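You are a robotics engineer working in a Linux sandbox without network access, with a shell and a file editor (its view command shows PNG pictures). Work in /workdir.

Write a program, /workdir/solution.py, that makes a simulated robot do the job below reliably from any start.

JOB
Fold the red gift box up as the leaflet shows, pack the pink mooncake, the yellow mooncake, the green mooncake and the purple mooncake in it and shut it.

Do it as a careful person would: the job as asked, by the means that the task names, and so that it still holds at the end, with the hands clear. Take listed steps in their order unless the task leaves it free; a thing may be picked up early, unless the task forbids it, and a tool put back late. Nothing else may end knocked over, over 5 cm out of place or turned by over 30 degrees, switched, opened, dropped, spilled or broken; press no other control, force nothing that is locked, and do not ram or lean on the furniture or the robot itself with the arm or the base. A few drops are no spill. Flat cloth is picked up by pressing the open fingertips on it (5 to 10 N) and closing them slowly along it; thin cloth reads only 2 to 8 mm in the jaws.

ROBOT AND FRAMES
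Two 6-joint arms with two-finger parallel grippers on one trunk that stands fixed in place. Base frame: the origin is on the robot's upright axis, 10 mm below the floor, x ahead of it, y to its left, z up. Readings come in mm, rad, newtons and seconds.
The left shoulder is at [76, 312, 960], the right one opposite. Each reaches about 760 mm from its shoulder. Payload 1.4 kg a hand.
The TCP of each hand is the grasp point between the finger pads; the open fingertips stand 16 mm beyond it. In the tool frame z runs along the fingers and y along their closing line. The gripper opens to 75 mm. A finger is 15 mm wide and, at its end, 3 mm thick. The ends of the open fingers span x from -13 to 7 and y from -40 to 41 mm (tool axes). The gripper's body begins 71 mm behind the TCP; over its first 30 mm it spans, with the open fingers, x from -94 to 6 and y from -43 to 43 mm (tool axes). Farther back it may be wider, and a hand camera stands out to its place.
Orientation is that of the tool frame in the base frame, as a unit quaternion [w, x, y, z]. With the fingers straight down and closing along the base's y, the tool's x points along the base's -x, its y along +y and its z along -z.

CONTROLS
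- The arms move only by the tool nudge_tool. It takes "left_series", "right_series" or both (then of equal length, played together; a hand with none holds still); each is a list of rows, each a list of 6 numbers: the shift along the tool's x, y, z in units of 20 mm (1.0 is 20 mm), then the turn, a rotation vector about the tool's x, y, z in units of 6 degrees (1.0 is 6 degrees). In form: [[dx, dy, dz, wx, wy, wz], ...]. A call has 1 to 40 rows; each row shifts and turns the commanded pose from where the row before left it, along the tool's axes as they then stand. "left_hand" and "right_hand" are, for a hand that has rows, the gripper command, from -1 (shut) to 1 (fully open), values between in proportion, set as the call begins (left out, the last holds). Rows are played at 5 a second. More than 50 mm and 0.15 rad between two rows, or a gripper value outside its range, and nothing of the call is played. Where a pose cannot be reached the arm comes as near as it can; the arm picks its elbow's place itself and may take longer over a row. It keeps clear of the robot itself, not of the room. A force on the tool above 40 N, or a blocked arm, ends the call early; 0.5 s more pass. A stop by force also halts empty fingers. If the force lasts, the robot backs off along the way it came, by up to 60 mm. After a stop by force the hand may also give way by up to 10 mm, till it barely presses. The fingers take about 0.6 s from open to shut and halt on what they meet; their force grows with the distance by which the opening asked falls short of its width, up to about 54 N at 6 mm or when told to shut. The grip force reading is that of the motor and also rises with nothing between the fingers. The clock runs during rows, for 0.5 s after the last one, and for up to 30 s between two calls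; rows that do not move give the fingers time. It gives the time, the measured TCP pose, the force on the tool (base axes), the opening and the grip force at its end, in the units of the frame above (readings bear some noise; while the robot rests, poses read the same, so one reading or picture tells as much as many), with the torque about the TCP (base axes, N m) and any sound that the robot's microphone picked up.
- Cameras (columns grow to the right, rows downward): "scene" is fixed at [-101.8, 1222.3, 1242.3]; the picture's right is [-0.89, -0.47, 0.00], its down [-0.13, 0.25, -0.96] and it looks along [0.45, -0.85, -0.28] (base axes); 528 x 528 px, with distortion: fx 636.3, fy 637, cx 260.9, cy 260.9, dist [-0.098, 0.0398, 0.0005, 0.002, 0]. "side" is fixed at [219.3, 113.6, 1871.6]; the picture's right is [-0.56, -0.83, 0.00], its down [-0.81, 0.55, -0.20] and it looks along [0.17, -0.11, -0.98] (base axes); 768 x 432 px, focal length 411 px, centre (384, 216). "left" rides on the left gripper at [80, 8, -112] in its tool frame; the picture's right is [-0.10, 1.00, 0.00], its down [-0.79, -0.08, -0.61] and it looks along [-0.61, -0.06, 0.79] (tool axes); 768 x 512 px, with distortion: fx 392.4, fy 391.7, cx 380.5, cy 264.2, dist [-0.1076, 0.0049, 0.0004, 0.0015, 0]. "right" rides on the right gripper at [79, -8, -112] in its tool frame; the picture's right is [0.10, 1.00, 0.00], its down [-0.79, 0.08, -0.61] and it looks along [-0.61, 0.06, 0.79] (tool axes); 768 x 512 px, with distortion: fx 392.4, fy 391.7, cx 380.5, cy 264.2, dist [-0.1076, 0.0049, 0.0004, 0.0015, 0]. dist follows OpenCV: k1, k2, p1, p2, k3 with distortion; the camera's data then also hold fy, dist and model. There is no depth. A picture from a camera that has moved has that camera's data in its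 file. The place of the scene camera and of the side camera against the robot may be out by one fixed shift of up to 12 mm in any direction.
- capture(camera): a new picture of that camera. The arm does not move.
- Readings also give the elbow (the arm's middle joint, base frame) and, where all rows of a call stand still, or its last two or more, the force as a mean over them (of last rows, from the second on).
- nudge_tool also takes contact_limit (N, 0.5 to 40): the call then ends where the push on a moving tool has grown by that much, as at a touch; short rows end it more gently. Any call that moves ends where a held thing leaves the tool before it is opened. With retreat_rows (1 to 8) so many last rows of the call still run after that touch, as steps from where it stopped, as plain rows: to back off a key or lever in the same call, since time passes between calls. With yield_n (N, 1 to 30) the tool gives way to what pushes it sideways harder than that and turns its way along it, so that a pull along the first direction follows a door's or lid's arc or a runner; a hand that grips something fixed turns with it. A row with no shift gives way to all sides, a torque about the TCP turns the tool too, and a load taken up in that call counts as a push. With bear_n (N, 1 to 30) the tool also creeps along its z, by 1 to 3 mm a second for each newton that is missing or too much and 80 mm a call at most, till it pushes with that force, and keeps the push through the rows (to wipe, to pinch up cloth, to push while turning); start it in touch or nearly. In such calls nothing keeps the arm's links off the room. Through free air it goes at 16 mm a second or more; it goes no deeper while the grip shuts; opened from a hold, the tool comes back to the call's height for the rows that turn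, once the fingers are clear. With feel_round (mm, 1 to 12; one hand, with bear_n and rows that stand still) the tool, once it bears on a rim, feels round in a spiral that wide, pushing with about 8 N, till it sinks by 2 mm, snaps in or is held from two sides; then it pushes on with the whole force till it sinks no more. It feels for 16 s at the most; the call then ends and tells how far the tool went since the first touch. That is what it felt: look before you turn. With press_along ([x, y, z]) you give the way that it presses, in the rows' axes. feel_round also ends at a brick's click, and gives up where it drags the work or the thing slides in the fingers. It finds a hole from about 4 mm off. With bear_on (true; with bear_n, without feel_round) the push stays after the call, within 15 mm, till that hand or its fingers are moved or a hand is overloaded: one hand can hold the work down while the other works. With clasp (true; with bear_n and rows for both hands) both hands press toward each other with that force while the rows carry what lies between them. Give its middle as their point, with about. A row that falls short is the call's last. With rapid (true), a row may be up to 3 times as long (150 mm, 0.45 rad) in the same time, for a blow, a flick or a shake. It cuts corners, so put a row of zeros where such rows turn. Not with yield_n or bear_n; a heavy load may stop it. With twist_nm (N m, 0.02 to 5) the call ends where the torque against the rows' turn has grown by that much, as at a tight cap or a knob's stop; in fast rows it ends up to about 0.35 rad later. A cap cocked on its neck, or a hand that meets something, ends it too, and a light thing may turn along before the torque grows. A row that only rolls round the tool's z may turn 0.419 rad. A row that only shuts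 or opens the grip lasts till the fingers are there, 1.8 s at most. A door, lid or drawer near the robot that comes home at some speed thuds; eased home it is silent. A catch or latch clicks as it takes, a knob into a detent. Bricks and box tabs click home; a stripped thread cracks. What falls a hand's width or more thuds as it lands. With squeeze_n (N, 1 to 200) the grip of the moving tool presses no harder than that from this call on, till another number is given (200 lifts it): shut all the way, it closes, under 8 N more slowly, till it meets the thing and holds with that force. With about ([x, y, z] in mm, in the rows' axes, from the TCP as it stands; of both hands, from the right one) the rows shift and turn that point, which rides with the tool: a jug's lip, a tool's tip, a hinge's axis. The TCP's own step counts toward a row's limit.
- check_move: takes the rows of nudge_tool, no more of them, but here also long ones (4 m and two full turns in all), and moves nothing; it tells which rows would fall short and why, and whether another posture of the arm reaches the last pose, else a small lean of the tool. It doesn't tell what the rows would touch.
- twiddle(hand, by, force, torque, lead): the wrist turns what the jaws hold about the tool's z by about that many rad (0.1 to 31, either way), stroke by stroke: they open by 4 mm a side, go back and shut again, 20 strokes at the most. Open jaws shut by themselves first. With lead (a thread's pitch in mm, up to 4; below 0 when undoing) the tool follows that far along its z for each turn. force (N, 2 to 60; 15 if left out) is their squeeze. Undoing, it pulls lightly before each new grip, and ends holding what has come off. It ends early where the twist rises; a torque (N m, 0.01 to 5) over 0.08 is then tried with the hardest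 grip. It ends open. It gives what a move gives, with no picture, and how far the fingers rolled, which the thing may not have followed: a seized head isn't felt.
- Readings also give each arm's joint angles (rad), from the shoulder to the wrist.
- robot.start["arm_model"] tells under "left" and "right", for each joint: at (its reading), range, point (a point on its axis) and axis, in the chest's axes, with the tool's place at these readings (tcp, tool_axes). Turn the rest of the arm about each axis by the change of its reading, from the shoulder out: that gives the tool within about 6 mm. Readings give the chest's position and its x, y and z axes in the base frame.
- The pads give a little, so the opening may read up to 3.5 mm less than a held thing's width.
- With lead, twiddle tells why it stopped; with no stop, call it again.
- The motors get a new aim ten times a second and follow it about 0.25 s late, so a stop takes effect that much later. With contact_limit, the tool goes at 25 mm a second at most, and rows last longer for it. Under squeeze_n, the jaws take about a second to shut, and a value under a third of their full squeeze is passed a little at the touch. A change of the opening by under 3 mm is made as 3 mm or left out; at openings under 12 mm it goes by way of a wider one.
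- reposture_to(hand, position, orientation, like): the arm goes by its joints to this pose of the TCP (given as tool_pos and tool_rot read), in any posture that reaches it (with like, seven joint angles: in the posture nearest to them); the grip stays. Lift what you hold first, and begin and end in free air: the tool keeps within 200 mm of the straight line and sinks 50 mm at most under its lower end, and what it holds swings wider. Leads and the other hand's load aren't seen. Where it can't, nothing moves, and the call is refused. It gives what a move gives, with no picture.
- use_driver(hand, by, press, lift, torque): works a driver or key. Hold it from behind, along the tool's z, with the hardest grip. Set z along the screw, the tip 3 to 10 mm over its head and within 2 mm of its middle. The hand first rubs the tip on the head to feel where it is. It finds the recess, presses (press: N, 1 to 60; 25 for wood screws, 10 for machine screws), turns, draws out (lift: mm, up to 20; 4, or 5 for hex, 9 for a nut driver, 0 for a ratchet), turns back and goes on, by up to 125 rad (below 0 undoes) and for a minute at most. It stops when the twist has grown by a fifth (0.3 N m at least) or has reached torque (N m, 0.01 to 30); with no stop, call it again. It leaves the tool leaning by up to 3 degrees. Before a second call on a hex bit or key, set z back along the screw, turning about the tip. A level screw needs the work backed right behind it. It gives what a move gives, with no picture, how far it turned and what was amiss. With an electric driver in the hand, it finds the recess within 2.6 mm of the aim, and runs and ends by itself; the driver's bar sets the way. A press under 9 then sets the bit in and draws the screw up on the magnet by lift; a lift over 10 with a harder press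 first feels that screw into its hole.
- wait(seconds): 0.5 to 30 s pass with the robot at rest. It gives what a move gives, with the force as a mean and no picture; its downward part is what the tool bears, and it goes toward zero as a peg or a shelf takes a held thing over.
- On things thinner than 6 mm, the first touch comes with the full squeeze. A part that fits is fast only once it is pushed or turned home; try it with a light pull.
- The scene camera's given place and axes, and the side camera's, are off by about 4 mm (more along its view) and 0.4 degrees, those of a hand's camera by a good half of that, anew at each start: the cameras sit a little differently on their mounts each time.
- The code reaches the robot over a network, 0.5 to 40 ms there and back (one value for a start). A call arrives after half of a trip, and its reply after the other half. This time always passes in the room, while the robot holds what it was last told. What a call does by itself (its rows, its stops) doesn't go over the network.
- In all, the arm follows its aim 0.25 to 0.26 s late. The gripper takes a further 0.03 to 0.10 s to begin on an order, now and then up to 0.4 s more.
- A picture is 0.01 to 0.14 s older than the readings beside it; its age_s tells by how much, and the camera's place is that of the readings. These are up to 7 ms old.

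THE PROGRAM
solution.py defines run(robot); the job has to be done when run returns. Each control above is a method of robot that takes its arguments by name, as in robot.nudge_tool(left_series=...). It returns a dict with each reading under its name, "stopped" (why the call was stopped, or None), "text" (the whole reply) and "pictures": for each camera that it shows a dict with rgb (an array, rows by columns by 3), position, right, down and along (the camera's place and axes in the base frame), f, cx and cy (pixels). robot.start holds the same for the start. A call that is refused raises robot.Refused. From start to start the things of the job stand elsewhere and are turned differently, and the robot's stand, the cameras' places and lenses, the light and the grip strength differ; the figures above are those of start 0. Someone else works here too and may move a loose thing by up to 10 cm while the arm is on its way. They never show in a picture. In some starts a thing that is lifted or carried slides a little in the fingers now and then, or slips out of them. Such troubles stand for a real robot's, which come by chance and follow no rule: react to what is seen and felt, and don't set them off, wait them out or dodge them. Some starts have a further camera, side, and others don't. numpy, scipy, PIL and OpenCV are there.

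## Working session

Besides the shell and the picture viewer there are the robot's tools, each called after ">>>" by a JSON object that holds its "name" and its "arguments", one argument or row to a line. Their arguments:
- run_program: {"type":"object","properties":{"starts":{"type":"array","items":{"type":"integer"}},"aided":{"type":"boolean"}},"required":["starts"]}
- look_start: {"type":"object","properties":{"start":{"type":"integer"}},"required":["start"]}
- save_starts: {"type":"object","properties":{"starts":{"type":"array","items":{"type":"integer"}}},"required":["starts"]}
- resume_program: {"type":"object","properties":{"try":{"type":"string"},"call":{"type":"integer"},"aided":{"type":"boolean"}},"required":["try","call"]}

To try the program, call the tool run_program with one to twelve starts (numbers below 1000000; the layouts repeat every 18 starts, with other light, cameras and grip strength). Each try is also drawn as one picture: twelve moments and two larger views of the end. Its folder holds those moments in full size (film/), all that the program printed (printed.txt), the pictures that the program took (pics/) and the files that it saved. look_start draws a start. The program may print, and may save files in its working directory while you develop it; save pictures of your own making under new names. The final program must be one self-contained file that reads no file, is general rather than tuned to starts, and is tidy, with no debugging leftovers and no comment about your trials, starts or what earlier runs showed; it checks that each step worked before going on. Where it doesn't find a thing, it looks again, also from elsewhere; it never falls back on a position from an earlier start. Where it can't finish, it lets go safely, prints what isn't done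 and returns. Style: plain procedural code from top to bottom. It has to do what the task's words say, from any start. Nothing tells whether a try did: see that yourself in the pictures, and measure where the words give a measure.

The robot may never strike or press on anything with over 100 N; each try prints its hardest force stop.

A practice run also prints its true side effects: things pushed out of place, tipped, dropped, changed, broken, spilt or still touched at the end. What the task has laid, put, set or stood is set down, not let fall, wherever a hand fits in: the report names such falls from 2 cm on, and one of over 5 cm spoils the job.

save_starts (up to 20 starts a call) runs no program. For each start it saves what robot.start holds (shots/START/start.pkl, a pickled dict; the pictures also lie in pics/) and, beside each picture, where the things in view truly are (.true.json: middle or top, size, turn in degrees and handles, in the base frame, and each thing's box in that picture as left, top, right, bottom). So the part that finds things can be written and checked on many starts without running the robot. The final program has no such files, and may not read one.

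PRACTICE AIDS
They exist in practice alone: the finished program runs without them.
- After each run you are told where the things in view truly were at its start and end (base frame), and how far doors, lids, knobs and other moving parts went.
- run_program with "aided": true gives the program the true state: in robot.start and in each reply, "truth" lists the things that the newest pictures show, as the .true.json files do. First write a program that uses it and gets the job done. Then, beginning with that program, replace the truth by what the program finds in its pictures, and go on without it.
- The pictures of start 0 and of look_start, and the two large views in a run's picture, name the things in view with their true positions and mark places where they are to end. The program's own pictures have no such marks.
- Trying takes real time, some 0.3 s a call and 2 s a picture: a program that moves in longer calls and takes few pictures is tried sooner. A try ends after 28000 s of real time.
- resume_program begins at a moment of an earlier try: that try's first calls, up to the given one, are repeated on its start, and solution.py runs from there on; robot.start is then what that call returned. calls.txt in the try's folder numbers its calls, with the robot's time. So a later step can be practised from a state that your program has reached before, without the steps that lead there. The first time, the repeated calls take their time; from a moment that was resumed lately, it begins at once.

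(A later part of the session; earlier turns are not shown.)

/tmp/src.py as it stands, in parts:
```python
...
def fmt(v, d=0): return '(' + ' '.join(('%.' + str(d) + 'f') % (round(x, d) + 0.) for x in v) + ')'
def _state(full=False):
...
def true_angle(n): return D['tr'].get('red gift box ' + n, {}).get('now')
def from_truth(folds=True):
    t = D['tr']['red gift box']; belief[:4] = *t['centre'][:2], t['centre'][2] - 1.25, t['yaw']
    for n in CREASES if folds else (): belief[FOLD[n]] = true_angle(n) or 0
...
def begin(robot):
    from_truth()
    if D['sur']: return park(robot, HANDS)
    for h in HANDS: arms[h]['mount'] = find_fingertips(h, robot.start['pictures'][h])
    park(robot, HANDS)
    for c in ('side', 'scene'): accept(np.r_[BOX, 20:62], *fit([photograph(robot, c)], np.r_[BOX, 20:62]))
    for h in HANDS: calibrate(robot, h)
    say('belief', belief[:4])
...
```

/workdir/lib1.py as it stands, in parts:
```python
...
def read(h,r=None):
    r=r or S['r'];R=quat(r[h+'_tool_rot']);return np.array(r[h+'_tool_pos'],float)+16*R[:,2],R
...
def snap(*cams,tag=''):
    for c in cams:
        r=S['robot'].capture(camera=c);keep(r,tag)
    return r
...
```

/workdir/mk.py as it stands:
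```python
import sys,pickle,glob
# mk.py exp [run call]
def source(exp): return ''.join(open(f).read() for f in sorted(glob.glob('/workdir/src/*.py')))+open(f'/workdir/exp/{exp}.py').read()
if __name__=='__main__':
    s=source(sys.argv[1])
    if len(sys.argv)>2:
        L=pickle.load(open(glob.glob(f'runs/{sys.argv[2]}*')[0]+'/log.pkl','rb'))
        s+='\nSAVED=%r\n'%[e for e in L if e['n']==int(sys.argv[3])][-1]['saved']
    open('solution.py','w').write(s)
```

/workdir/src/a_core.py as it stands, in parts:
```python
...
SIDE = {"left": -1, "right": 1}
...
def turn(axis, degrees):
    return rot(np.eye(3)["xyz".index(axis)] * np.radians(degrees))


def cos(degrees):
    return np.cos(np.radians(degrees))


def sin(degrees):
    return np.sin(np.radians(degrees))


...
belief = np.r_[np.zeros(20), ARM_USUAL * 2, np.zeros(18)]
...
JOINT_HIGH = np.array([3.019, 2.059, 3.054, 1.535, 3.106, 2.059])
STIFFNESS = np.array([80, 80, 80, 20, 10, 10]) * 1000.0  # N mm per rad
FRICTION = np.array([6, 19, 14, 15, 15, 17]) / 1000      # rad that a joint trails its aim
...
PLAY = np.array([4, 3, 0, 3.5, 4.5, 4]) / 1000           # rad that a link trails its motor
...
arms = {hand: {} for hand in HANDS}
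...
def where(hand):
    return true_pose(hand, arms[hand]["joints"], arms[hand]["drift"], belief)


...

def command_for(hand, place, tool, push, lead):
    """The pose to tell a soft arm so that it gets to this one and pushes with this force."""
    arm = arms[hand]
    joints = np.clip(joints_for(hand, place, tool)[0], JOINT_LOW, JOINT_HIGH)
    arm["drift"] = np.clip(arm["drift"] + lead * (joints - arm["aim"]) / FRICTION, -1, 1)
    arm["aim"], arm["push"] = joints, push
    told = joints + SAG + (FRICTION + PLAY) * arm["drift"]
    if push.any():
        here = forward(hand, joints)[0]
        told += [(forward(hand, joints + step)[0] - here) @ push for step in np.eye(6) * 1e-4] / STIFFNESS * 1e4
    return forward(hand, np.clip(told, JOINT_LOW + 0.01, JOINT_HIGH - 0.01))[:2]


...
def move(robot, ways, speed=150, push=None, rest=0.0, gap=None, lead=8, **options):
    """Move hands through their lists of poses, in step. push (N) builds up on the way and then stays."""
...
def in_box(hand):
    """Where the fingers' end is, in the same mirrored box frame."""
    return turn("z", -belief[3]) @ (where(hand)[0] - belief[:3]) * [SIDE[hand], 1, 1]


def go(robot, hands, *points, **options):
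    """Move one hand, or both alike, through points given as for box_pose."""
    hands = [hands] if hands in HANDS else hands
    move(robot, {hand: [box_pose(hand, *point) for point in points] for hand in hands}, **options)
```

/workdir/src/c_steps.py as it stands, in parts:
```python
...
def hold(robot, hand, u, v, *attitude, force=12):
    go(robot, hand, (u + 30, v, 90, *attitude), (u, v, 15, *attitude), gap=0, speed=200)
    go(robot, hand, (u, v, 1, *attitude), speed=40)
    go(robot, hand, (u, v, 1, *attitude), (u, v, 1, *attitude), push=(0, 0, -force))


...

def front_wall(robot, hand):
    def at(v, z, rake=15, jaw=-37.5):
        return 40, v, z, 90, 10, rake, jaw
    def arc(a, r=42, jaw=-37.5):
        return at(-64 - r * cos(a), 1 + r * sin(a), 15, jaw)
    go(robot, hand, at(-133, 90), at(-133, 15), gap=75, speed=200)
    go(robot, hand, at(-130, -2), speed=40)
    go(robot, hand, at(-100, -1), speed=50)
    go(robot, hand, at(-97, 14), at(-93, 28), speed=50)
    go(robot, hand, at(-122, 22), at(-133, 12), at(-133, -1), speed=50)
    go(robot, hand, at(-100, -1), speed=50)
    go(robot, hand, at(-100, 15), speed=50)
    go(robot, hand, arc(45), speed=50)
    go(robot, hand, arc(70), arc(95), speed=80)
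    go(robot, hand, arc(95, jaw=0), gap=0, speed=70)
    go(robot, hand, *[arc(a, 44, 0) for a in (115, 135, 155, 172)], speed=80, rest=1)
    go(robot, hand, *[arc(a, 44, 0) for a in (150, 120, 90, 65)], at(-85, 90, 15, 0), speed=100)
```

```bash
cd /workdir && cat sur.py && cat sim.py && cat o && cat m.py && cat ld.py
```

```text
"""Local stand-in for the robot, built from measured figures; only for roughing out motions."""
import numpy as np, mujoco, cv2
from scipy.spatial import ConvexHull
from scipy.spatial.transform import Rotation as Rot
import lib1 as K
H=('left','right')
def panels():
    P={'base':(None,None,None,[(-88,-64),(88,-64),(88,64),(-88,64)],0)}
    P['front wall']=('base',(0,-64),(0,-1),[(-86,-64),(86,-64),(86,-122.7),(-86,-122.7)],172)
    P['back wall']=('base',(0,64),(0,1),[(-86,64),(86,64),(86,122.7),(-86,122.7)],172)
    P['lid']=('back wall',(0,122.7),(0,1),[(-78,122.7),(78,122.7),(78,246.3),(-78,246.3)],156)
    P['tuck flap']=('lid',(0,246.3),(0,1),[(s*u,v) for s in(1,-1) for u,v in[(73,246.3),(73,280),(70,290),(62,297.5),(52,300.3)]],146)
    for n,s in(('right ',1),('left ',-1)):
        m=lambda L,t=1:[(s*u,t*v) for u,v in L]
        P[n+'outer wall']=('base',(88.5*s,0),(s,0),m([(88.5,-64.5),(93,-66.3),(146.5,-66.3),(146.5,66.3),(93,66.3),(88.5,64.5)]),128)
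        P[n+'wall top']=(n+'outer wall',(146.5*s,0),(s,0),m([(146.5,-61.8),(153,-61.8),(153,61.8),(146.5,61.8)]),124)
        P[n+'inner wall']=(n+'wall top',(153*s,0),(s,0),m([(153,-61.6),(209.5,-58.7),(209.5,58.7),(153,61.6)]),124)
        for e,t in(('front',-1),('back',1)):
            P[n+e+' ear']=(e+' wall',(85.2*s,0),(s,0),m([(85.2,68.2),(141.5,68.2),(145.7,72.5),(145.7,104.6),(120.7,118.4),(85.2,120.7)],t),53)
        P[n+'lid wing']=('lid',(77.5*s,0),(s,0),m([(77.5,125),(87,127.3),(97,134),(107,144.6),(117,159.7),(126.6,178.4),(126.6,224.3),(77.5,241.5)]),116)
    return P
PAN=panels()
def slab(L): return [(x,y,z) for z,x0,x1,t in L for x in(x0,x1) for y in(0,t)]
def box(x,y,z): return [(a,b,c) for a in x for b in y for c in z]
FING=[slab([(0,-5,6,2.5),(-16,-19,6,5)]),slab([(-16,-19,6,5),(-28,-32,6,8)]),slab([(-28,-32,6,8),(-38,-45,6,12)]),slab([(-38,-45,6,12),(-61,-95,6,22),(-70,-95,6,24)])]
BODY=[box((-95,6),(-50,50),(-71,-100)),box((-78,-10),(-34,34),(-100,-182)),box((70,102),(-16,16),(-126,-156)),box((-10,80),(-6,6),(-140,-155))]
def f(a): return ' '.join('%.6g'%x for x in np.ravel(a))
class Refused(Exception): pass
class Sur:
    Refused=Refused
    def __init__(o,pose=(400,0,-90),z=740,seed=0,err=1.,cakes=(),mu=.5,stiff=1.,ang={},edge=100):
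        o.rng=g=np.random.default_rng(seed);o.z=z;me=[];o.film=[];o.hits={};o.every=0
        def mesh(v,**k):
            me.append(f'<mesh name="m{len(me)}" vertex="{f(np.array(v)/1000)}"/>');return f'<geom type="mesh" mesh="m{len(me)-1}" '+' '.join(f'{a}="{b}"' for a,b in k.items())+'/>'
        def pan(n):
            p,a,d,poly,l=PAN[n];s=mesh([(u,v,w) for u,v in poly for w in(-1.25,1.25)],density=200,rgba='.75 .25 .2 1',name=n)+''.join(pan(c) for c in PAN if PAN[c][0]==n)
            if not p: return f'<body name="base" pos="{f([pose[0]/1e3,pose[1]/1e3,(z+1.3)/1e3])}" euler="0 0 {np.radians(pose[2])}"><freejoint name="free"/>{s}</body>'
            k=l/1e3*stiff*(.6 if 'top' in n or 'inner' in n else 1)
            return f'<body name="{n}"><joint name="{n}" pos="{f(np.r_[a,0]/1e3)}" axis="{d[1]} {-d[0]} 0" stiffness="{k}" damping="{k*.04}" armature="1e-5" range="-1.2 {1.66 if "top" in n or "inner" in n else 3.0}"/>{s}</body>'
        arms='';act='';eq=''
        for h in H:
            m=K.M[h];T=lambda v:np.array(v)@K.DOWN.T+m['p'];gk=dict(rgba='.15 .15 .15 1',friction='1.2',priority=1,contype=2 if h=='left' else 4,conaffinity=5 if h=='left' else 3)
            s=''.join(mesh(T(v),mass=.15 if i<2 else .03,name=f'{h} body{i}',**gk) for i,v in enumerate(BODY))
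            for sg in(1,-1):
                s+=f'<body gravcomp="1"><joint name="{h}f{sg}" type="slide" axis="0 {sg} 0" range="0 .0375" damping="60" armature=".5"/>'+''.join(mesh(T(np.array(v)*[1,sg,1]),mass=.015,name=f'{h} f{"+" if sg>0 else "-"}{i}',**gk) for i,v in enumerate(FING))+'</body>'
            eq+=f'<joint joint1="{h}f1" joint2="{h}f-1" solref=".004 1"/>'
            for i in range(5,-1,-1):
                ge=f'<geom type="capsule" name="{h} link{i}" size=".032" fromto="{f(m["pt"][i]/1e3)} {f(m["pt"][i+1]/1e3)}" mass="{[.5,1,.8,.4,.3][i]}" rgba=".8 .8 .8 1" contype="{gk["contype"]}" conaffinity="{gk["conaffinity"]}"/>' if i<5 else ''
                s=f'<body gravcomp="1"><joint name="{h}{i}" pos="{f(m["pt"][i]/1e3)}" axis="{f(m["ax"][i])}" ref="{m["at"][i]}" damping="{[5,5,5,1.5,1,1][i]}" armature="{[.03,.03,.03,.005,.005,.005][i]}" frictionloss="{K.LAG[i]*K.KP[i]*(1+.2*err*g.normal())}" solimpfriction=".999 .9999 .001"/>{ge}{s}</body>'
            arms+=s;act+=''.join(f'<position joint="{h}{i}" kp="{K.KP[i]}"/>' for i in range(6))+f'<position joint="{h}f1" kp="18000" forcerange="-108 108"/>'
        ck=''.join(f'<body name="{n} mooncake" pos="{f([x/1e3,y/1e3,(z+15)/1e3])}" euler="0 0 {np.radians(a)}"><freejoint/><geom name="{n}" type="box" size=".024 .024 .012" mass=".05" rgba="{c} 1"/></body>' for (x,y,a),n,c in zip(cakes,('pink','yellow','green','purple'),('.9 .6 .65','.9 .8 .15','.3 .6 .2','.45 .25 .6')))
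        o.m=m=mujoco.MjModel.from_xml_string(f'<mujoco><compiler angle="radian"/><option timestep=".002" integrator="implicitfast" cone="elliptic" impratio="10"><flag multiccd="enable"/></option><default><geom friction="{mu}" solref=".005 1" solimp=".98 .999 .001"/><joint solreflimit=".005 1" solimplimit=".98 .999 .001"/></default><worldbody><geom name="table" type="box" pos="{edge/1e3+.5} 0 {z/1e3-.02}" size=".5 .7 .02" rgba=".65 .65 .6 1"/><geom name="trunk" type="box" pos="0 0 .7" size=".06 .06 .2" rgba=".2 .2 .2 1"/>{pan("base")}{arms}{ck}</worldbody><asset>{"".join(me)}</asset><equality>{eq}</equality><actuator>{act}</actuator></mujoco>')
        o.d=d=mujoco.MjData(m);o.names=[n for n in PAN if n!='base'];o.cq=np.array([m.joint(n).qposadr[0] for n in o.names])
        for n,a in ang.items():
            a=np.radians(np.ones(2)*a);i=m.joint(n).qposadr[0];d.qpos[i]=a[0];m.qpos_spring[i]=a[1]
        o.aq={h:[m.joint(f'{h}{i}').qposadr[0] for i in range(6)] for h in H};o.cmd={};o.grip={h:1 for h in H};o.off={h:g.normal(size=6)*[.002,.0015,.0015,.003,.004,.006]*err for h in H};o.qc=np.zeros((2,7))
        for i,h in enumerate(H):
            o.cmd[h]=(np.array([260,400-800*i,990.]),K.DOWN);q=K.ik(h,o.cmd[h][0]-[0,0,16],K.DOWN)[0];d.qpos[o.aq[h]]=q+o.off[h];o.qc[i]=np.r_[q+o.off[h],.0375]
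            for sg in(1,-1): d.joint(f'{h}f{sg}').qpos=.0375
        d.ctrl[:]=o.qc.ravel();o.faces={}
        for i in range(m.ngeom):
            t=m.geom_type[i];s=m.geom_size[i]
            if t==7: k=m.geom_dataid[i];v=m.mesh_vert[m.mesh_vertadr[k]:][:m.mesh_vertnum[k]].astype(float)
            else: v=np.array(box(*[(-1,1)]*3))*(s if t==6 else[s[0]*.85,s[0]*.85,s[1]+s[0]*.6])
            E=np.unique(ConvexHull(v).equations.round(4),axis=0);F=[]
            for e in E:
                w=v[abs(v@e[:3]+e[3])<1.5e-4]
                if len(w)<3: continue
                c=w-w.mean(0);F.append((w[np.argsort(np.arctan2(c@np.cross(e[:3],c[0]),c@c[0]))],e[:3]))
            o.faces[i]=F
        o.peak=np.zeros(len(o.names));o.tick(10);o.start=o.reply();o.start['pictures']={}
    def tick(o,n):
        m,d=o.m,o.d
        for _ in range(n):
            for i,h in enumerate(H): o.qc[i,6]+=np.clip((o.grip[h]+1)/2*.0375-(.006 if o.grip[h]==-1 else 0)-o.qc[i,6],-.0013,.0013)
            d.ctrl[:]+=(o.qc.ravel()-d.ctrl)*.15;mujoco.mj_step(m,d,10)
            q=d.qpos[o.cq];r=m.qpos_spring[o.cq];e=q-r;o.peak=np.maximum(o.peak,q);a=abs(r)
            m.qpos_spring[o.cq]=r+np.maximum(e-.25-.74*a,0)*.3+np.maximum(e-.14-.57*a,0)*.02/4.5+np.minimum(e+.56,0)*.02
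            for c in d.contact.geom:
                a,b=sorted((m.geom(c[0]).name,m.geom(c[1]).name),key=lambda n:n in PAN or n=='table')
                if a not in PAN and a!='table' and not(b in('table','base') and ' ' not in a): o.hits[a[0].upper()+a.split()[-1]+'~'+(K.short(b) if b in PAN else b)]=1
            if o.every and int(d.time/.02+.5)%int(o.every/.02)==0: o.shot('')
    def shot(o,tag): o.film.append((tag,o.d.geom_xpos.copy(),o.d.geom_xmat.copy(),o.d.body('base').xpos*1e3))
    def reply(o):
        d=o.d;r=dict(t=d.time,stopped=None,text='',pictures={})
        for i,h in enumerate(H):
            q=d.qpos[o.aq[h]]-o.off[h];p,R,J,_,_=K.fk(h,q,True);J[:3]/=1000
            r[h+'_tool_pos']=p-16*R[:,2];r[h+'_tool_rot']=np.roll(Rot.from_matrix(R).as_quat(),1);r[h+'_joint angles']=np.insert(q,2,0)
            r[h+'_contact_force']=-np.linalg.solve(J.T,d.actuator_force[7*i:7*i+6])[:3];r[h+'_finger_gap']=d.joint(h+'f1').qpos[0]*2e3;r[h+'_gripper_force']=abs(d.actuator_force[7*i+6])/2
        T=[]
        for n,b in [('red gift box','base')]+[(o.m.body(i).name,)*2 for i in range(o.m.nbody) if 'moon' in o.m.body(i).name]:
            b=d.body(b);R=b.xmat.reshape(3,3);T.append(dict(name=n,centre=list(b.xpos*1e3),yaw=np.degrees(np.arctan2(R[1,0],R[0,0])),tilt=np.degrees(np.arccos(min(1,R[2,2]))),foot_top_z=[o.z,o.z+3]))
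        r['truth']=T+[dict(name='red gift box '+n,now=round(np.degrees(q))) for n,q in zip(o.names,d.qpos[o.cq])]
        r['hits']=' '.join(o.hits);o.hits={};return r
    def nudge_tool(o,squeeze_n=None,**k):
        ser={h:k[h+'_series'] for h in H if h+'_series' in k};n={len(s) for s in ser.values()};assert len(n)==1 and max(n)<=40
        for h in ser:
            o.grip[h]=k.get(h+'_hand',o.grip[h]);assert abs(o.grip[h])<=1
            if squeeze_n: o.m.actuator_forcerange[7*H.index(h)+6,0]=-2*min(54,squeeze_n)
        for j in range(max(n)):
            for _ in range(2):
                for h in ser:
                    w=np.array(ser[h][j]);p,R=o.cmd[h];assert np.linalg.norm(w[:3])<=2.5 and np.linalg.norm(w[3:])*6<8.6
                    if _==0: o.cmd[h+'d']=R@w[:3]*10
                    o.cmd[h]=p,R=p+o.cmd[h+'d'],R@K.rot(np.radians(w[3:]*3));o.qc[H.index(h),:6]=np.clip(K.ik(h,p+16*R[:,2],R)[0],*K.M[h]['rng'].T)+o.off[h]
                o.tick(5)
        o.tick(25);return o.reply()
    def wait(o,seconds): o.tick(int(seconds*50));return o.reply()
    def render(o,pos,C,fl,W,Hh,st=None):
        xp,xm=st or(o.d.geom_xpos,o.d.geom_xmat);im=np.full((Hh,W,3),(150,135,110),np.uint8);zb=np.zeros((Hh,W),np.float32)
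        for i,F in o.faces.items():
            R=C.T@xm[i].reshape(3,3);t=C.T@(xp[i]-pos/1e3)
            for v,n in F:
                v=v@R.T+t;n=R@n;c=v[0]@n
                if c>=-1e-6 or v[:,2].max()<.02: continue
                if v[:,2].min()<.02:
                    w=[]
                    for a,b in zip(v,np.roll(v,-1,0)):
                        if a[2]>=.02: w.append(a)
                        if(a[2]>=.02)!=(b[2]>=.02): w.append(a+(b-a)*(.02-a[2])/(b[2]-a[2]))
                    v=np.array(w)
                a=v[:,:2]/v[:,2:]*fl+[W/2,Hh/2];x0,y0=np.clip(a.min(0),0,[W,Hh]).astype(int);x1,y1=np.clip(a.max(0)+2,0,[W,Hh]).astype(int)
                if x1<=x0 or y1<=y0: continue
                k=np.zeros((y1-y0,x1-x0),np.uint8);pp=np.int32((a-[x0,y0])*8);cv2.fillConvexPoly(k,pp,1,8,3)
                if st: cv2.polylines(k,[pp],1,2,1,8,3)
                z=np.minimum(((np.arange(x0,x1)-W/2)[None]*n[0]/fl+(np.arange(y0,y1)-Hh/2)[:,None]*n[1]/fl+n[2])/c,1/v[:,2].min());u=(k>0)&(z>zb[y0:y1,x0:x1])
                zb[y0:y1,x0:x1][u]=z[u];col=o.m.geom_rgba[i,:3]*255*(.72+.28*(C@n)@[-.3,.35,.88])
                if st and col[0]<60: col=col*2.5
                im[y0:y1,x0:x1][u]=col;im[y0:y1,x0:x1][u&(k==2)]=col*.5
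        return im
    def capture(o,camera):
        if camera in H:
            s=1 if camera=='left' else -1;C=np.array([[-.1*s,1,0],[-.79,-.08*s,-.61],[-.61,-.06*s,.79]]).T;C=Rot.from_matrix(C).as_matrix();c=np.array([80,8*s,-128]);q=o.d.qpos[o.aq[camera]]
            (p,R),(p2,R2)=K.fk(camera,q),K.fk(camera,q-o.off[camera]);im=o.render(p+R@c,R@C,392,768,512);pos,C,fl=p2+R2@c,R2@C,392
        else:
            pos,C,fl,W,Hh={'scene':([-102,1222,1242],[[-.89,-.47,0],[-.13,.25,-.96],[.45,-.85,-.28]],636,528,528),'side':([219,114,1872],[[-.56,-.83,0],[-.81,.55,-.2],[.17,-.11,-.98]],411,768,432)}[camera]
            pos=np.array(pos,float);C=Rot.from_matrix(np.array(C).T).as_matrix();im=o.render(pos,C,fl,W,Hh)
        return dict(pictures={camera:dict(rgb=im,position=pos,right=C[:,0],down=C[:,1],along=C[:,2],f=fl,cx=im.shape[1]/2,cy=im.shape[0]/2)},truth=o.reply()['truth'])
    def sheet(o,fn,views=((200,25),),cols=6,size=290,sel=None,fl=2.4):
        ims=[]
        for tag,xp,xm,c in (o.film if sel is None else sel):
            r=[]
            for az,el in views:
                a,e=np.radians([az,el]);z=-np.array([np.cos(a)*np.cos(e),np.sin(a)*np.cos(e),np.sin(e)]);x=np.cross(z,[0,0,1]);x/=np.linalg.norm(x)
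                r.append(o.render(c+[20,0,70]-z*1000,np.array([x,np.cross(z,x),z]).T,size*fl,size,int(size*.8),(xp,xm)))
            r=np.vstack(r);cv2.putText(r,tag,(3,14),0,.5,(255,255,0),1);ims.append(r)
        while len(ims)%cols: ims.append(ims[0]*0)
        cv2.imwrite(fn,np.vstack([np.hstack(ims[i:i+cols]) for i in range(0,len(ims),cols)])[...,::-1])
if __name__=='__main__':
    import time;s=Sur();t=time.time();s.wait(5);print(time.time()-t)
import sys,numpy as np,pickle,mujoco
from mk import source
import sur
def sim(exp,quiet=False,every=0,par={},**k):
    G={'__name__':'sol'};src=source(exp);open('/tmp/src.py','w').write(src);exec(compile(src,'/tmp/src.py','exec'),G);G.update(par)
    k={**G.get('SETUP',{}),**k};r=sur.Sur(**k);r.every=every
    G['D'].update(sur=True,quiet=quiet);G['belief'][20:]=0;G['covariance'][20:62,20:62]*=1e-4
    for n in('PLAY','FLEX','SAG'): G[n][:]=0
    G['run'](r);return r,G
if __name__=='__main__':
    k=eval('dict(%s)'%(sys.argv[2] if len(sys.argv)>2 else ''));views=k.pop('views',((235,25),));sel=k.pop('sel',slice(-24,None));size=k.pop('size',290);fl=k.pop('fl',2.4)
    r,G=sim(sys.argv[1],**k);r.sheet('v/s.png',views,sel=r.film[sel],size=size,cols=1740//size,fl=fl)
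#!/bin/bash
# o [run] [grep -v pattern]
r=${1:--}; [ "$r" = - ] && r=$(ls runs | tail -1 | cut -c1-3)
for d in runs/$r*; do echo "== $d"; grep -Ev "${2:-calibra|park}" $d/out.txt | cut -c1-200; done
import sys,glob,cv2,numpy as np,os
# m.py [run] [filter] [cols] [height] [from] [to]
a=sys.argv[1:]+[None]*6
run=sorted(glob.glob('runs/*'))[-1] if a[0] in(None,'-') else sorted(glob.glob(f'runs/{a[0]}*'))[-1]
fs=[f for f in sorted(glob.glob(run+'/pics/*.png')) if '/000_' not in f and any(k in os.path.basename(f) for k in (a[1] or '_').split(','))]
fs=fs[int(a[4] or 0):int(a[5] or 999)]
H=int(a[3] or 400);W=int(H*1.3);C=int(a[2] or 3);ims=[]
for f in fs:
    im=cv2.imread(f);s=min(H/im.shape[0],W/im.shape[1]);im=cv2.resize(im,None,fx=s,fy=s,interpolation=cv2.INTER_AREA)
    o=np.zeros((H,W,3),np.uint8);o[:im.shape[0],:im.shape[1]]=im[:H,:W];cv2.putText(o,os.path.basename(f)[:-4],(3,15),0,.55,(0,255,255),2);ims.append(o)
while len(ims)%C: ims.append(ims[0]*0)
cv2.imwrite('v/m.png',np.vstack([np.hstack(ims[i:i+C]) for i in range(0,len(ims),C)]));print(run,len(fs))
import pickle,glob,sys,time
exec(''.join(open(f).read() for f in sorted(glob.glob('/workdir/src/*.py'))))
def load(run):
    L=pickle.load(open(glob.glob(f'/workdir/runs/{run}*')[0]+'/log.pkl','rb'))
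    for e in L:
        for p in e['pictures'].values(): p['rgb']=cv2.imdecode(p['rgb'],1)
    return L
def restore(e):
    b,c,a,D['n'],D['tr'],nt=pickle.loads(e['saved']);belief[:]=b;covariance[:]=c;arms.update(a)
    if nt: notes.update(nt)
    if 'left_tool_pos' in e: take_readings(e)
```

View /workdir/start0/pics/000_side.png

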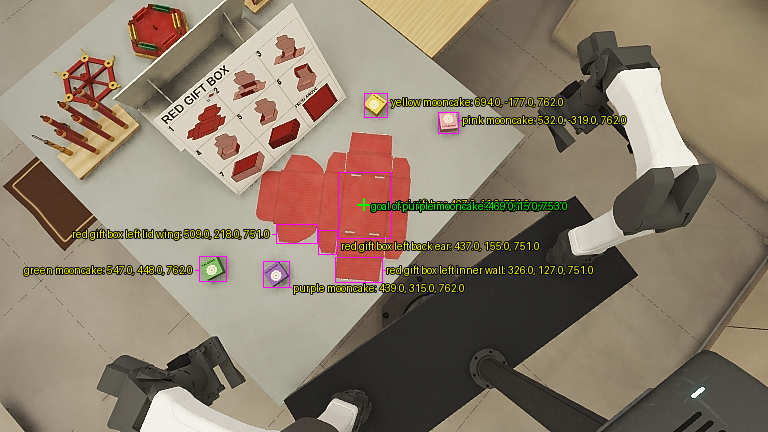

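View /workdir/start0/pics/000_scene.png

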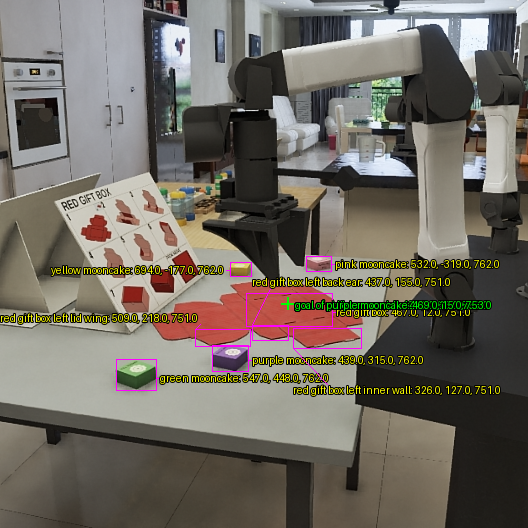

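```bash
cd /workdir && ls runs exp v shots && cat lib1.py | head -80 && cat util.py && ./o 015 && nproc
```

```text
exp:
e1.py
e2.py
e3.py
e4.py
e5.py
e6.py
f1.py
f2.py

runs:
002_start2
003_start2
004_start2
005_start2
006_start2
007_start2
008_start2
009_start2
010_start2
011_start2
012_start2
013_start12
013_start2
014_start16
014_start2
014_start6
015_start16

shots:
0
1
10
11
12
13
14
15
16
17
2
3
4
5
6
7
8
9

v:
a.png
a0.png
a1.png
b.png
m.png
s.png
scene.png
side0.png
side1.png
import numpy as np, cv2, pickle, time
from scipy.spatial.transform import Rotation as Rot
np.set_printoptions(precision=2,suppress=True,linewidth=200)
S={}
HANDS=('left','right')
JI=[0,1,3,4,5,6]
KP=np.array([80,80,80,40,15,15.])
LAG=np.array([7,20,14,10,16,13])/1000;SAG=np.array([0,-4,0,0,0,0])/1000
def quat(q): return Rot.from_quat([q[1],q[2],q[3],q[0]]).as_matrix()
def rot(w):
    return cv2.Rodrigues(np.asarray(w,float))[0]
def unrot(R): return Rot.from_matrix(R).as_rotvec()
def rz(d): return rot([0,0,np.radians(d)])
def ry(d): return rot([0,np.radians(d),0])
def rx(d): return rot([np.radians(d),0,0])
DOWN=np.diag([-1.,1,-1])
def model(h):
    s=1 if h=='left' else -1
    pt=np.array([[60,0,919.1],[80,0,960],[80,0,1224],[325,0,1284],[364.5,0,1210],[324.95,0,1174.7]])+[0,300*s,0]
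    ax=np.array([[0,0,-s],[0,1,0],[0,1,0],[0,1,0],[s,0,0],[0,0,s]],float)
    rng=np.array([[-2.58309,3.01942],[-1.53589,2.05949],[.03491,3.05433],[-1.53589,1.53589],[.03491,3.10669],[-2.05949,2.05949]])
    return dict(at=np.array([0,0,1,1,1,0])*np.pi/2,rng=rng,pt=pt,ax=ax,p=np.array([280.96,299.94*s,1043.71-16]),R=DOWN)
M={h:model(h) for h in HANDS}
def fk(h,q,jac=False):
    m=M[h];R=np.eye(3);t=np.zeros(3);A=[];P=[]
    for i in range(6):
        A.append(R@m['ax'][i]);P.append(R@m['pt'][i]+t)
        r=rot(m['ax'][i]*(q[i]-m['at'][i]));t=t+R@(m['pt'][i]-r@m['pt'][i]);R=R@r
    p=R@m['p']+t
    if jac:
        A=np.array(A);P=np.array(P)
        return p,R@m['R'],np.vstack([np.cross(A,p-P).T,A.T]),P,A
    return p,R@m['R']
def ik(h,p,R,q=None):
    s=1 if h=='left' else -1
    W=p+R@[-44,0,-182.3]-[60,300*s,960]
    az=np.arctan2(W[1],W[0]);A=rot([0,0,-az])@R@DOWN
    th=np.arctan2(A[0,2],A[2,2]);ph=-np.arcsin(np.clip(A[1,2],-1,1));ps=np.arctan2(A[1,0],A[1,1])
    x=np.hypot(W[0],W[1])-20+74*np.sin(th);z=W[2]+74*np.cos(th)
    d=np.hypot(x,z);l=np.hypot(245,60)
    bend=np.arccos(np.clip((d*d-264**2-l*l)/(2*264*l),-1,1))
    q2=np.arctan2(x,z)-np.arctan2(l*np.sin(bend),264+l*np.cos(bend));q3=bend+np.arctan2(60,245)
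    q=np.array([-s*az,q2,q3,np.pi+th-q2-q3,np.pi/2+s*ph,s*ps])
    lo,hi=M[h]['rng'].T
    return q,-min((q-lo).min(),(hi-q).min(),(510-d)/100)
def read(h,r=None):
    r=r or S['r'];R=quat(r[h+'_tool_rot']);return np.array(r[h+'_tool_pos'],float)+16*R[:,2],R
def joints(h,r=None):
    r=r or S['r'];return ik(h,*read(h,r),np.array(r[h+'_joint angles'])[JI])[0]
def init(robot,saved=None):
    S['robot']=robot;S['r']=robot.start;S['log']=[];S['n']=0
    for h in HANDS: S[h]=dict(cmd=read(h),aim=read(h),q=joints(h),lead=np.zeros(6),F=np.zeros(3))
    if saved: S.update(pickle.loads(saved))
    keep(robot.start,'start',0)
def say(*a):
    with open('out.txt','a') as f: print(*a,file=f)
def short(n): return ''.join(w[0] for w in n.replace('red gift box ','').split()).upper()
def state(r=None):
    r=r or S['r'];o=[]
    for t in r.get('truth',[]):
        if t['name']=='red gift box': o.append('B%d,%d,%d y%d t%d'%(*t['centre'],t['yaw'],t['tilt']))
        if 'now' in t and abs(t['now'])>0: o.append('%s=%.3g'%(short(t['name']),t['now']))
    return ' '.join(sorted(o))
def keep(r,tag='',n=1):
    S['n']+=n
    S['log'].append(dict(r,tag=tag,n=S['n'],saved=pickle.dumps({k:v for k,v in S.items() if k not in('robot','log','r')})))
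def dump(): pickle.dump(S['log'],open('log.pkl','wb'))
def fmt(v,d=0): return '('+' '.join(('%.'+str(d)+'f')%x for x in v)+')'
def rows(h,way,step,turn,force):
    a=S[h];p,R=a['aim'];poses=[]
    for q,Q in way:
        q=np.asarray(q,float);w=unrot(R.T@Q)
        n=max(1,int(np.ceil(max(np.linalg.norm(q-p)/step,np.linalg.norm(w)/turn))))
        poses+=[(p+(q-p)*i/n,R@rot(w*i/n)) for i in range(1,n+1)];p,R=q,Q
    out=[];F0=a['F'];F1=F0 if force is None else np.array(force,float)
    for i,(p,R) in enumerate(poses):
        q,e=ik(h,p,R,a['q'])
        if e>0: raise Exception('IK %s %.2f %s'%(h,e,fmt(q,2)))
        a['lead']=np.clip(a['lead']+(q-a['q'])*8,-LAG,LAG);a['q']=q;a['aim']=(p,R)
        a['F']=F0+(F1-F0)*(i+1)/len(poses)
import numpy as np, cv2, pickle, json, os
def load(s):
    return pickle.load(open(f'/workdir/shots/{s}/start.pkl','rb'))
def truth(s):
    seen={}
    for c in ('scene','side','left','right'):
        p=f'/workdir/shots/{s}/pics/000_{c}.true.json'
        if os.path.exists(p):
            for t in json.load(open(p))['things']: seen[t['name']]=t
    return seen
def project(p,X):
    X=np.asarray(X,float)-np.asarray(p['position'])
    x=X@np.asarray(p['right']);y=X@np.asarray(p['down']);z=X@np.asarray(p['along'])
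    x=x/z;y=y/z
    if p.get('dist') is not None:
        k1,k2,p1,p2,k3=p['dist'];r=x*x+y*y;g=1+k1*r+k2*r*r+k3*r**3
        x,y=x*g+2*p1*x*y+p2*(r+2*x*x),y*g+p1*(r+2*y*y)+2*p2*x*y
    return np.stack([p['f']*x+p['cx'],p.get('fy',p['f'])*y+p['cy']],-1)
def ortho(p,O,U,V,ur,vr,s):
    u=np.arange(ur[0],ur[1],1/s);v=np.arange(vr[1],vr[0],-1/s)
    G=np.asarray(O)+u[None,:,None]*np.asarray(U)+v[:,None,None]*np.asarray(V)
    m=project(p,G).astype(np.float32)
    return cv2.remap(p['rgb'],m[...,0],m[...,1],cv2.INTER_CUBIC)
== runs/015_start16
40 main r(180 -120 20)e(3 -7 0)F(0 1 0) GM=577,230,758/-24 PM=441,344,758/151 PM=563,-191,758/88 RGB=463,6,748/-93 YM=578,-303,758/-139 
raw (11 12 -1 -12 -8 13) (382 542 2007 591 1521 398) (-1.2 -0.6 1.3) [-0.03, 0.0, 0.05]
raw (10 12 -1 -9 -9 12) (383 542 2007 568 1522 400) (0.5 -0.1 0.6) [-0.06, 0.01, 0.01]
raw (8 13 0 -12 -10 11) (385 541 2006 550 1524 400) (0.3 -0.5 1.1) [-0.02, 0.03, 0.01]
raw (9 13 -2 10 -7 8) (384 541 2009 549 1521 403) (-0.8 -0.4 -0.4) [-0.02, -0.04, 0.01]
raw (8 14 -2 18 -7 8) (385 541 2009 561 1521 404) (0.1 -1.0 0.8) [0.04, -0.06, 0.02]
raw (9 12 0 16 -7 7) (384 542 2007 583 1521 404) (0.4 -1.0 0.0) [0.01, -0.06, -0.02]
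47 main r(180 -120 0)e(0 -1 1)F(1 1 8)  
48 main r(180 -120 0)e(1 -2 0)F(0 1 24)  
raw (8 95 45 -63 38 4) (385 589 2016 547 1528 405) (0.5 -0.5 23.8) [-0.05, -0.14, -0.02]
raw (8 93 48 -19 38 3) (386 591 2012 553 1528 405) (2.8 0.8 23.4) [-0.05, -0.23, 0.02]
raw (8 89 52 19 39 4) (385 594 2009 565 1527 405) (2.9 0.4 20.3) [-0.02, -0.27, 0.05]
raw (7 85 56 56 40 4) (386 599 2005 578 1526 405) (4.3 0.7 19.9) [0.06, -0.22, 0.09]
raw (7 85 55 -34 36 3) (386 598 2006 568 1530 406) (3.3 0.4 22.3) [-0.01, -0.2, -0.01]
raw (8 88 53 -123 38 2) (385 596 2008 557 1528 407) (1.1 -0.8 26.5) [-0.06, -0.17, 0.0]
raw (8 95 44 -159 37 1) (385 588 2017 543 1529 407) (0.2 -1.6 29.9) [-0.06, -0.14, -0.03]
raw (7 97 42 -204 35 0) (386 587 2019 538 1531 408) (-1.2 -2.8 31.0) [-0.04, -0.15, -0.01]
raw (8 97 42 -70 37 3) (386 587 2019 544 1528 405) (-1.0 -0.3 25.5) [-0.06, -0.23, 0.02]
58 let_go r(180 -120 4)e(0 -2 -3)F(0 0 -1)  
59 let_go r(180 -120 90)e(-4 6 1)F(0 -1 0)  
60 hold l(55 0 15)e(-1 -4 -2)F(0 0 0)  
61 hold l(55 0 1)e(-3 2 4)F(1 -1 3)  
62 hold l(55 0 1)e(-2 1 1)F(2 0 18)  
63 main r(100 195 25)e(3 -1 -1)F(0 1 1)LIM-0.03  
64 main r(98 195 10)e(1 1 6)F(0 1 1)  
65 main r(74 195 10)e(17 3 1)F(5 -7 3) RGB=464,6,748/-92 
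66 main r(74 195 14)e(16 3 -3)F(4 -6 2)  
67 main r(74 195 18)e(16 4 -7)F(4 -5 0)  
68 main r(74 195 22)e(16 4 -10)F(4 -6 0) RLW=1 
69 main r(74 195 26)e(16 4 -11)F(4 -5 0)LIM0.02 BW=1 RLW=2 
70 main r(74 195 30)e(16 4 -14)F(3 -4 0)LIM0.01  
71 main r(74 195 35)e(16 3 -14)F(3 -4 -1)LIM0.01 BW=2 L=1 RLW=3 
72 main r(74 195 40)e(6 3 -7)F(1 -4 0)LIM0.00 BW=0 L=0 RLW=1 
73 main r(74 195 50)e(1 3 -8)F(1 -3 0)LIM-0.01  
74 main r(74 195 60)e(0 5 -2)F(2 -4 0)LIM-0.03  
76 main r(104 195 20)e(0 3 7)F(0 -1 1)  
END t=104 GM=577,230,758/-24 PM=441,344,758/151 PM=563,-191,758/88 RGB=464,6,748/-92 RLW=1 YM=578,-303,758/-139
2
```

```bash
cd /workdir && sed -i 's/KP=np.array(\[80,80,80,40,15,15.\])/KP=np.array([80,80,80,10,10,10.])/; s/LAG=np.array(\[7,20,14,10,16,13\])/LAG=np.array([6,19,14,15,15,17])/' lib1.py && sed -i 's/<geom name="trunk" type="box" pos="0 0 .7" size=".06 .06 .2"/<geom name="trunk" type="box" pos=".035 0 .815" size=".115 .42 .05"/; s/damping="{\[5,5,5,1.5,1,1\]\[i\]}"/damping="{[5,5,5,1.5,1.5,1.5][i]}"/' sur.py && python3 - <<'E'
s=open('src/a_core.py').read()
s=s.replace("[80, 80, 80, 20, 10, 10]","[80, 80, 80, 10, 10, 10]")
s=s.replace('''def command_for(hand, place, tool, push, lead):
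    """The pose to tell a soft arm so that it gets to this one and pushes with this force."""''','''def command_for(hand, place, tool, push, lead):
    """The pose to tell a soft arm so that it gets to this one and pushes with this force.

    lead is 1 to make up for the joints' friction, 0 to let it hold them where they are.
    """''')
s=s.replace('arm["drift"] + lead * (joints','arm["drift"] + 8 * lead * (joints').replace('SAG + (FRICTION + PLAY) * arm["drift"]','SAG + (lead * FRICTION + PLAY) * arm["drift"]').replace("lead=8,","lead=1,")
open('src/a_core.py','w').write(s)
s=open('src/c_steps.py').read()
s=s[:s.index('def front_wall')]
s+='''def along(hand, u, v, z):
    """A direction or force in the mirrored box frame, in the base frame."""
    return turn("z", belief[3]) @ [SIDE[hand] * u, v, z]


def lift_edge(robot, hand, u, v, inward, radius, attitude, gap, top=55, force=6):
    """Set a fingertip on the table by a flap's edge, press it against the edge and swing the flap up."""
    inward = np.array([*inward, 0.0])
    u, v, _ = [u, v, 0] - 6 * inward
    go(robot, hand, (u, v, 90, *attitude), (u, v, 14, *attitude), gap=gap, speed=200, rest=0.4)
    go(robot, hand, (u, v, -3, *attitude), speed=30)
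    move(robot, {hand: [where(hand)]}, lead=0, push=(0, 0, 1.5))
    move(robot, {hand: [where(hand)] * 3}, lead=0, push=along(hand, *force * inward) + [0, 0, 1.5])
    place, tool = where(hand)
    arc = [(place + along(hand, *radius * (1 - cos(a)) * inward) + [0, 0, radius * sin(a)], tool)
           for a in np.linspace(0, top, 5)[1:]]
    move(robot, {hand: arc}, speed=70, push=along(hand, *0.5 * force * inward))
'''
open('src/c_steps.py','w').write(s)
E
cat > exp/g1.py <<'E'
def main(robot):
    if not globals().get('SAVED'): begin(robot)
    hold(robot,'left',70,20,90,40,0,force=18)
    lift_edge(robot,'right',40,-122.7,(0,1),58.7,(90,12,8,-37.5),75)
    snap(robot,'right','scene')
    go(robot,'right',(40,-135,60,90,12,8,-37.5),push=(0,0,0))
E
python3 sim.py g1 "pose=(420,0,-90),sel=slice(-6,None)"
```

```text
1 park l(430 -190 220)e(-1 0 1)F(2 9 5) r(430 -190 220)e(-1 -1 0)F(2 8 4) RGB=420,0,741/-90 
2 hold l(70 20 15)e(2 -2 -2)F(2 3 5)  
3 hold l(70 20 1)e(2 -1 4)F(2 2 8) RGB=420,-0,741/-90 Lf+0~B Lf-0~B
4 hold l(70 20 1)e(2 -1 4)F(2 2 26)  Lf+0~B Lf-0~B
5 lift_ed r(41 -92 19)e(2 -1 -2)F(0 1 5)  Lf+0~B Lf-0~B
6 lift_ed r(41 -92 2)e(3 -2 5)F(1 0 10)  Lf+0~B Lf-0~B Rf+0~table
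7 lift_ed r(44 -94 7)e(0 0 0)F(0 0 -1)  Rf+0~table Lf+0~B Lf-0~B
8 lift_ed r(44 -94 7)e(-3 10 3)F(-1 -4 -2) RGB=421,-1,741/-90 Rf+0~table Lf+0~B Lf-0~B Rf+0~FW
9 lift_ed r(41 -58 57)e(-9 20 11)F(4 -7 0) FW=14 Lf+0~B Lf-0~B Rf+0~FW
10 main r(41 -98 65)e(2 0 0)F(-5 7 -2)  Lf+0~B Lf-0~B
END t=18 FW=14 RGB=421,-1,741/-90
```

```bash
cd /workdir && python3 - <<'E'
s=open('sur.py').read()
s=s.replace("r[h+'_contact_force']=-np.linalg.solve(J.T,d.actuator_force[7*i:7*i+6])[:3];","r[h+'_contact_force']=o.force(h);")
s=s.replace("    def shot(o,tag)","""    def force(o,h):
        F=np.zeros(3);w=np.zeros(6)
        for i,c in enumerate(o.d.contact):
            a,b=(o.m.geom(g).name.startswith((h+' f+',h+' f-',h+' body')) for g in c.geom)
            if a!=b: mujoco.mj_contactForce(o.m,o.d,i,w);F+=c.frame.reshape(3,3).T@w[:3]*(1 if b else -1)
        return F+o.rng.normal(size=3)*.5
    def shot(o,tag)""")
open('sur.py','w').write(s)
E
python3 mk.py g1 014_start6 39
```

```text
(no output)
```

>>> {"name": "resume_program", "arguments": {
  "try": "014_start6",
  "call": 39,
  "aided": true
}}

```text
start 6: the program ran to its end; ended at 74 s after 11 calls; force stops 0; side effects: giftbox is still touched; picture: runs/016_start6/film.png
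truly, at the start (base frame, mm): red gift box middle [415.0, -82.0, 733.0], turned -81.0 degrees; pink mooncake middle [655.0, -297.0, 744.0], turned 113.0 degrees; red gift box inside top [419.0, -81.0, 735.0], turned -81.0 degrees; yellow mooncake middle [468.0, -390.0, 744.0], turned 42.0 degrees; green mooncake middle [372.0, 247.0, 744.0], turned 126.0 degrees; purple mooncake middle [613.0, 218.0, 744.0], turned -167.0 degrees; red gift box left inner wall middle [386.0, 97.0, 733.0], turned to 0.0 degrees (shut 90.0, open 0.0); red gift box left front ear middle [306.0, 15.0, 733.0], turned to -0.0 degrees (shut 90.0, open 0.0); red gift box left wall top middle [391.0, 66.0, 733.0], turned to 0.0 degrees (shut 90.0, open 0.0); red gift box left outer wall middle [396.0, 34.0, 733.0], turned to 0.0 degrees (shut 90.0, open 0.0); red gift box front wall middle [323.0, -97.0, 733.0], turned to 0.0 degrees (shut 90.0, open 0.0); red gift box right front ear middle [343.0, -209.0, 733.0], turned to -0.0 degrees (shut 90.0, open 0.0); red gift box left back ear middle [487.0, 45.0, 733.0], turned to 0.0 degrees (shut 90.0, open 0.0); red gift box right outer wall middle [434.0, -198.0, 733.0], turned to 0.0 degrees (shut 90.0, open 0.0); red gift box right wall top middle [439.0, -230.0, 733.0], turned to 0.0 degrees (shut 90.0, open 0.0); red gift box right inner wall middle [444.0, -261.0, 733.0], turned to 0.0 degrees (shut 90.0, open 0.0)
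truly, at the end (base frame, mm): red gift box middle [418.0, -83.0, 733.0], turned -79.0 degrees; pink mooncake middle [655.0, -297.0, 744.0], turned 113.0 degrees; red gift box inside top [422.0, -82.0, 735.0], turned -79.0 degrees; yellow mooncake middle [468.0, -390.0, 744.0], turned 42.0 degrees; green mooncake middle [372.0, 247.0, 744.0], turned 126.0 degrees; purple mooncake middle [613.0, 218.0, 744.0], turned -167.0 degrees; red gift box left outer wall middle [396.0, 33.0, 734.0], turned to 0.0 degrees (shut 90.0, open 0.0); red gift box left wall top middle [390.0, 64.0, 734.0], turned to -0.0 degrees (shut 90.0, open 0.0); red gift box left back ear middle [487.0, 46.0, 734.0], turned to 0.0 degrees (shut 90.0, open 0.0); red gift box front wall middle [327.0, -100.0, 734.0], turned to 0.5 degrees (shut 90.0, open 0.0); red gift box back wall middle [510.0, -65.0, 734.0], turned to 0.0 degrees (shut 90.0, open 0.0); red gift box left inner wall middle [384.0, 96.0, 734.0], turned to -0.0 degrees (shut 90.0, open 0.0); red gift box right front ear middle [349.0, -211.0, 734.0], turned to 0.0 degrees (shut 90.0, open 0.0); red gift box left front ear middle [307.0, 12.0, 734.0], turned to 0.0 degrees (shut 90.0, open 0.0); red gift box right outer wall middle [440.0, -198.0, 734.0], turned to 0.0 degrees (shut 90.0, open 0.0); red gift box left lid wing middle [583.0, 49.0, 734.0], turned to 0.0 degrees (shut 90.0, open 0.0)
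truly, parts that move: red gift box left inner wall turns from 90 (shut) to 0 (open) degrees: 0 at the start, 0 to 0 on the way, -0 at the end; red gift box left front ear turns from 90 (shut) to 0 (open) degrees: -0 at the start, -0 to -0 on the way, 0 at the end; red gift box left wall top turns from 90 (shut) to 0 (open) degrees: 0 at the start, 0 to 0 on the way, -0 at the end; red gift box left outer wall turns from 90 (shut) to 0 (open) degrees: 0 at the start, 0 to 0 on the way, 0 at the end; red gift box front wall turns from 90 (shut) to 0 (open) degrees: 0 at the start, 0 to 0.5 on the way, 0.5 at the end; red gift box right front ear turns from 90 (shut) to 0 (open) degrees: -0 at the start, -0 to -0 on the way, 0 at the end; red gift box left back ear turns from 90 (shut) to 0 (open) degrees: 0 at the start, 0 to 0 on the way, 0 at the end; red gift box right outer wall turns from 90 (shut) to 0 (open) degrees: 0 at the start, 0 to 0 on the way, 0 at the end
```

```bash
cd /workdir && ./o; python3 m.py - _ 2 450
```

```text
== runs/016_start6
40 hold l(70 20 15)e(3 -2 -1)F(2 -1 1) GM=372,247,744/126 PM=613,218,744/-167 PM=655,-297,744/113 RGB=415,-82,733/-81 YM=468,-390,744/42 
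41 hold l(70 20 1)e(-2 1 6)F(2 0 3) RGB=415,-82,734/-81 
42 hold l(70 20 1)e(1 -3 0)F(2 0 21) RGB=415,-82,733/-81 
43 lift_ed r(41 -92 19)e(-1 -3 -4)F(0 0 1)  
44 lift_ed r(41 -92 2)e(-2 -1 6)F(2 0 9)  
45 lift_ed r(40 -93 8)e(0 1 0)F(1 0 3)  
46 lift_ed r(40 -93 8)e(-2 12 3)F(1 -5 -1) RGB=416,-82,733/-81 
47 lift_ed r(38 -56 59)e(-7 28 12)F(0 -3 0) RGB=418,-83,733/-79 
50 main r(41 -98 65)e(-1 2 -1)F(1 2 -1)  
END t=74 GM=372,247,744/126 PM=613,218,744/-167 PM=655,-297,744/113 RGB=418,-83,733/-79 YM=468,-390,744/42
runs/016_start6 2
```

```bash
cd /workdir && cat > exp/g2.py <<'E'
def trial(robot,hand,u,v,inward,att,gap,up,force=5,lift=8):
    global say
    _s=say;say=lambda *a:0;o=[]
    def note():
        p=in_box(hand);o.append(fmt(p-p0,1)+'F'+fmt(turn('z',-belief[3])@arms[hand]['force'])+'a%.1f'%true_angle('front wall'))
    from_truth(False);belief[:4]+=OFF
    inward = np.array([*inward, 0.0])
    u, v, _ = [u, v, 0] - 5 * inward
    go(robot, hand, (u, v-3, 30, *att), (u, v, 14, *att), gap=gap, speed=100, rest=0.4,push=(0,0,0))
    go(robot, hand, (u, v, -2, *att), speed=30);p0=in_box(hand);note()
    move(robot, {hand: [where(hand)]}, lead=0, push=(0, 0, up));note()
    P=where(hand)
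    move(robot, {hand: [P] * 3}, lead=0, push=along(hand, *force * inward) + [0, 0, up]);note()
    place, tool = where(hand)
    move(robot, {hand: [(place+[0,0,lift],tool)]}, speed=70,push=along(hand, *force * inward));note()
    move(robot, {hand: [P]}, speed=70,push=(0,0,0))
    say=_s;say(att,gap,up,*o,_state())
def main(robot):
    global OFF
    b=belief[:4].copy();from_truth();OFF=b-belief[:4];say('OFF',OFF);belief[:4]=b
    hold(robot,'left',70,20,90,40,0,force=20)
    for att,gap in (((90,12,8,-37.5),75),((90,0,4,-37.5),75),((90,12,16,-37.5),75),((90,12,0,3),0),((90,12,-10,3),0),((0,0,10,5),0)):
        for up in (0,-2): trial(robot,'right',40,-122.7,(0,1),att,gap,up)
E
python3 mk.py g2 014_start6 39
```

```text
(no output)
```

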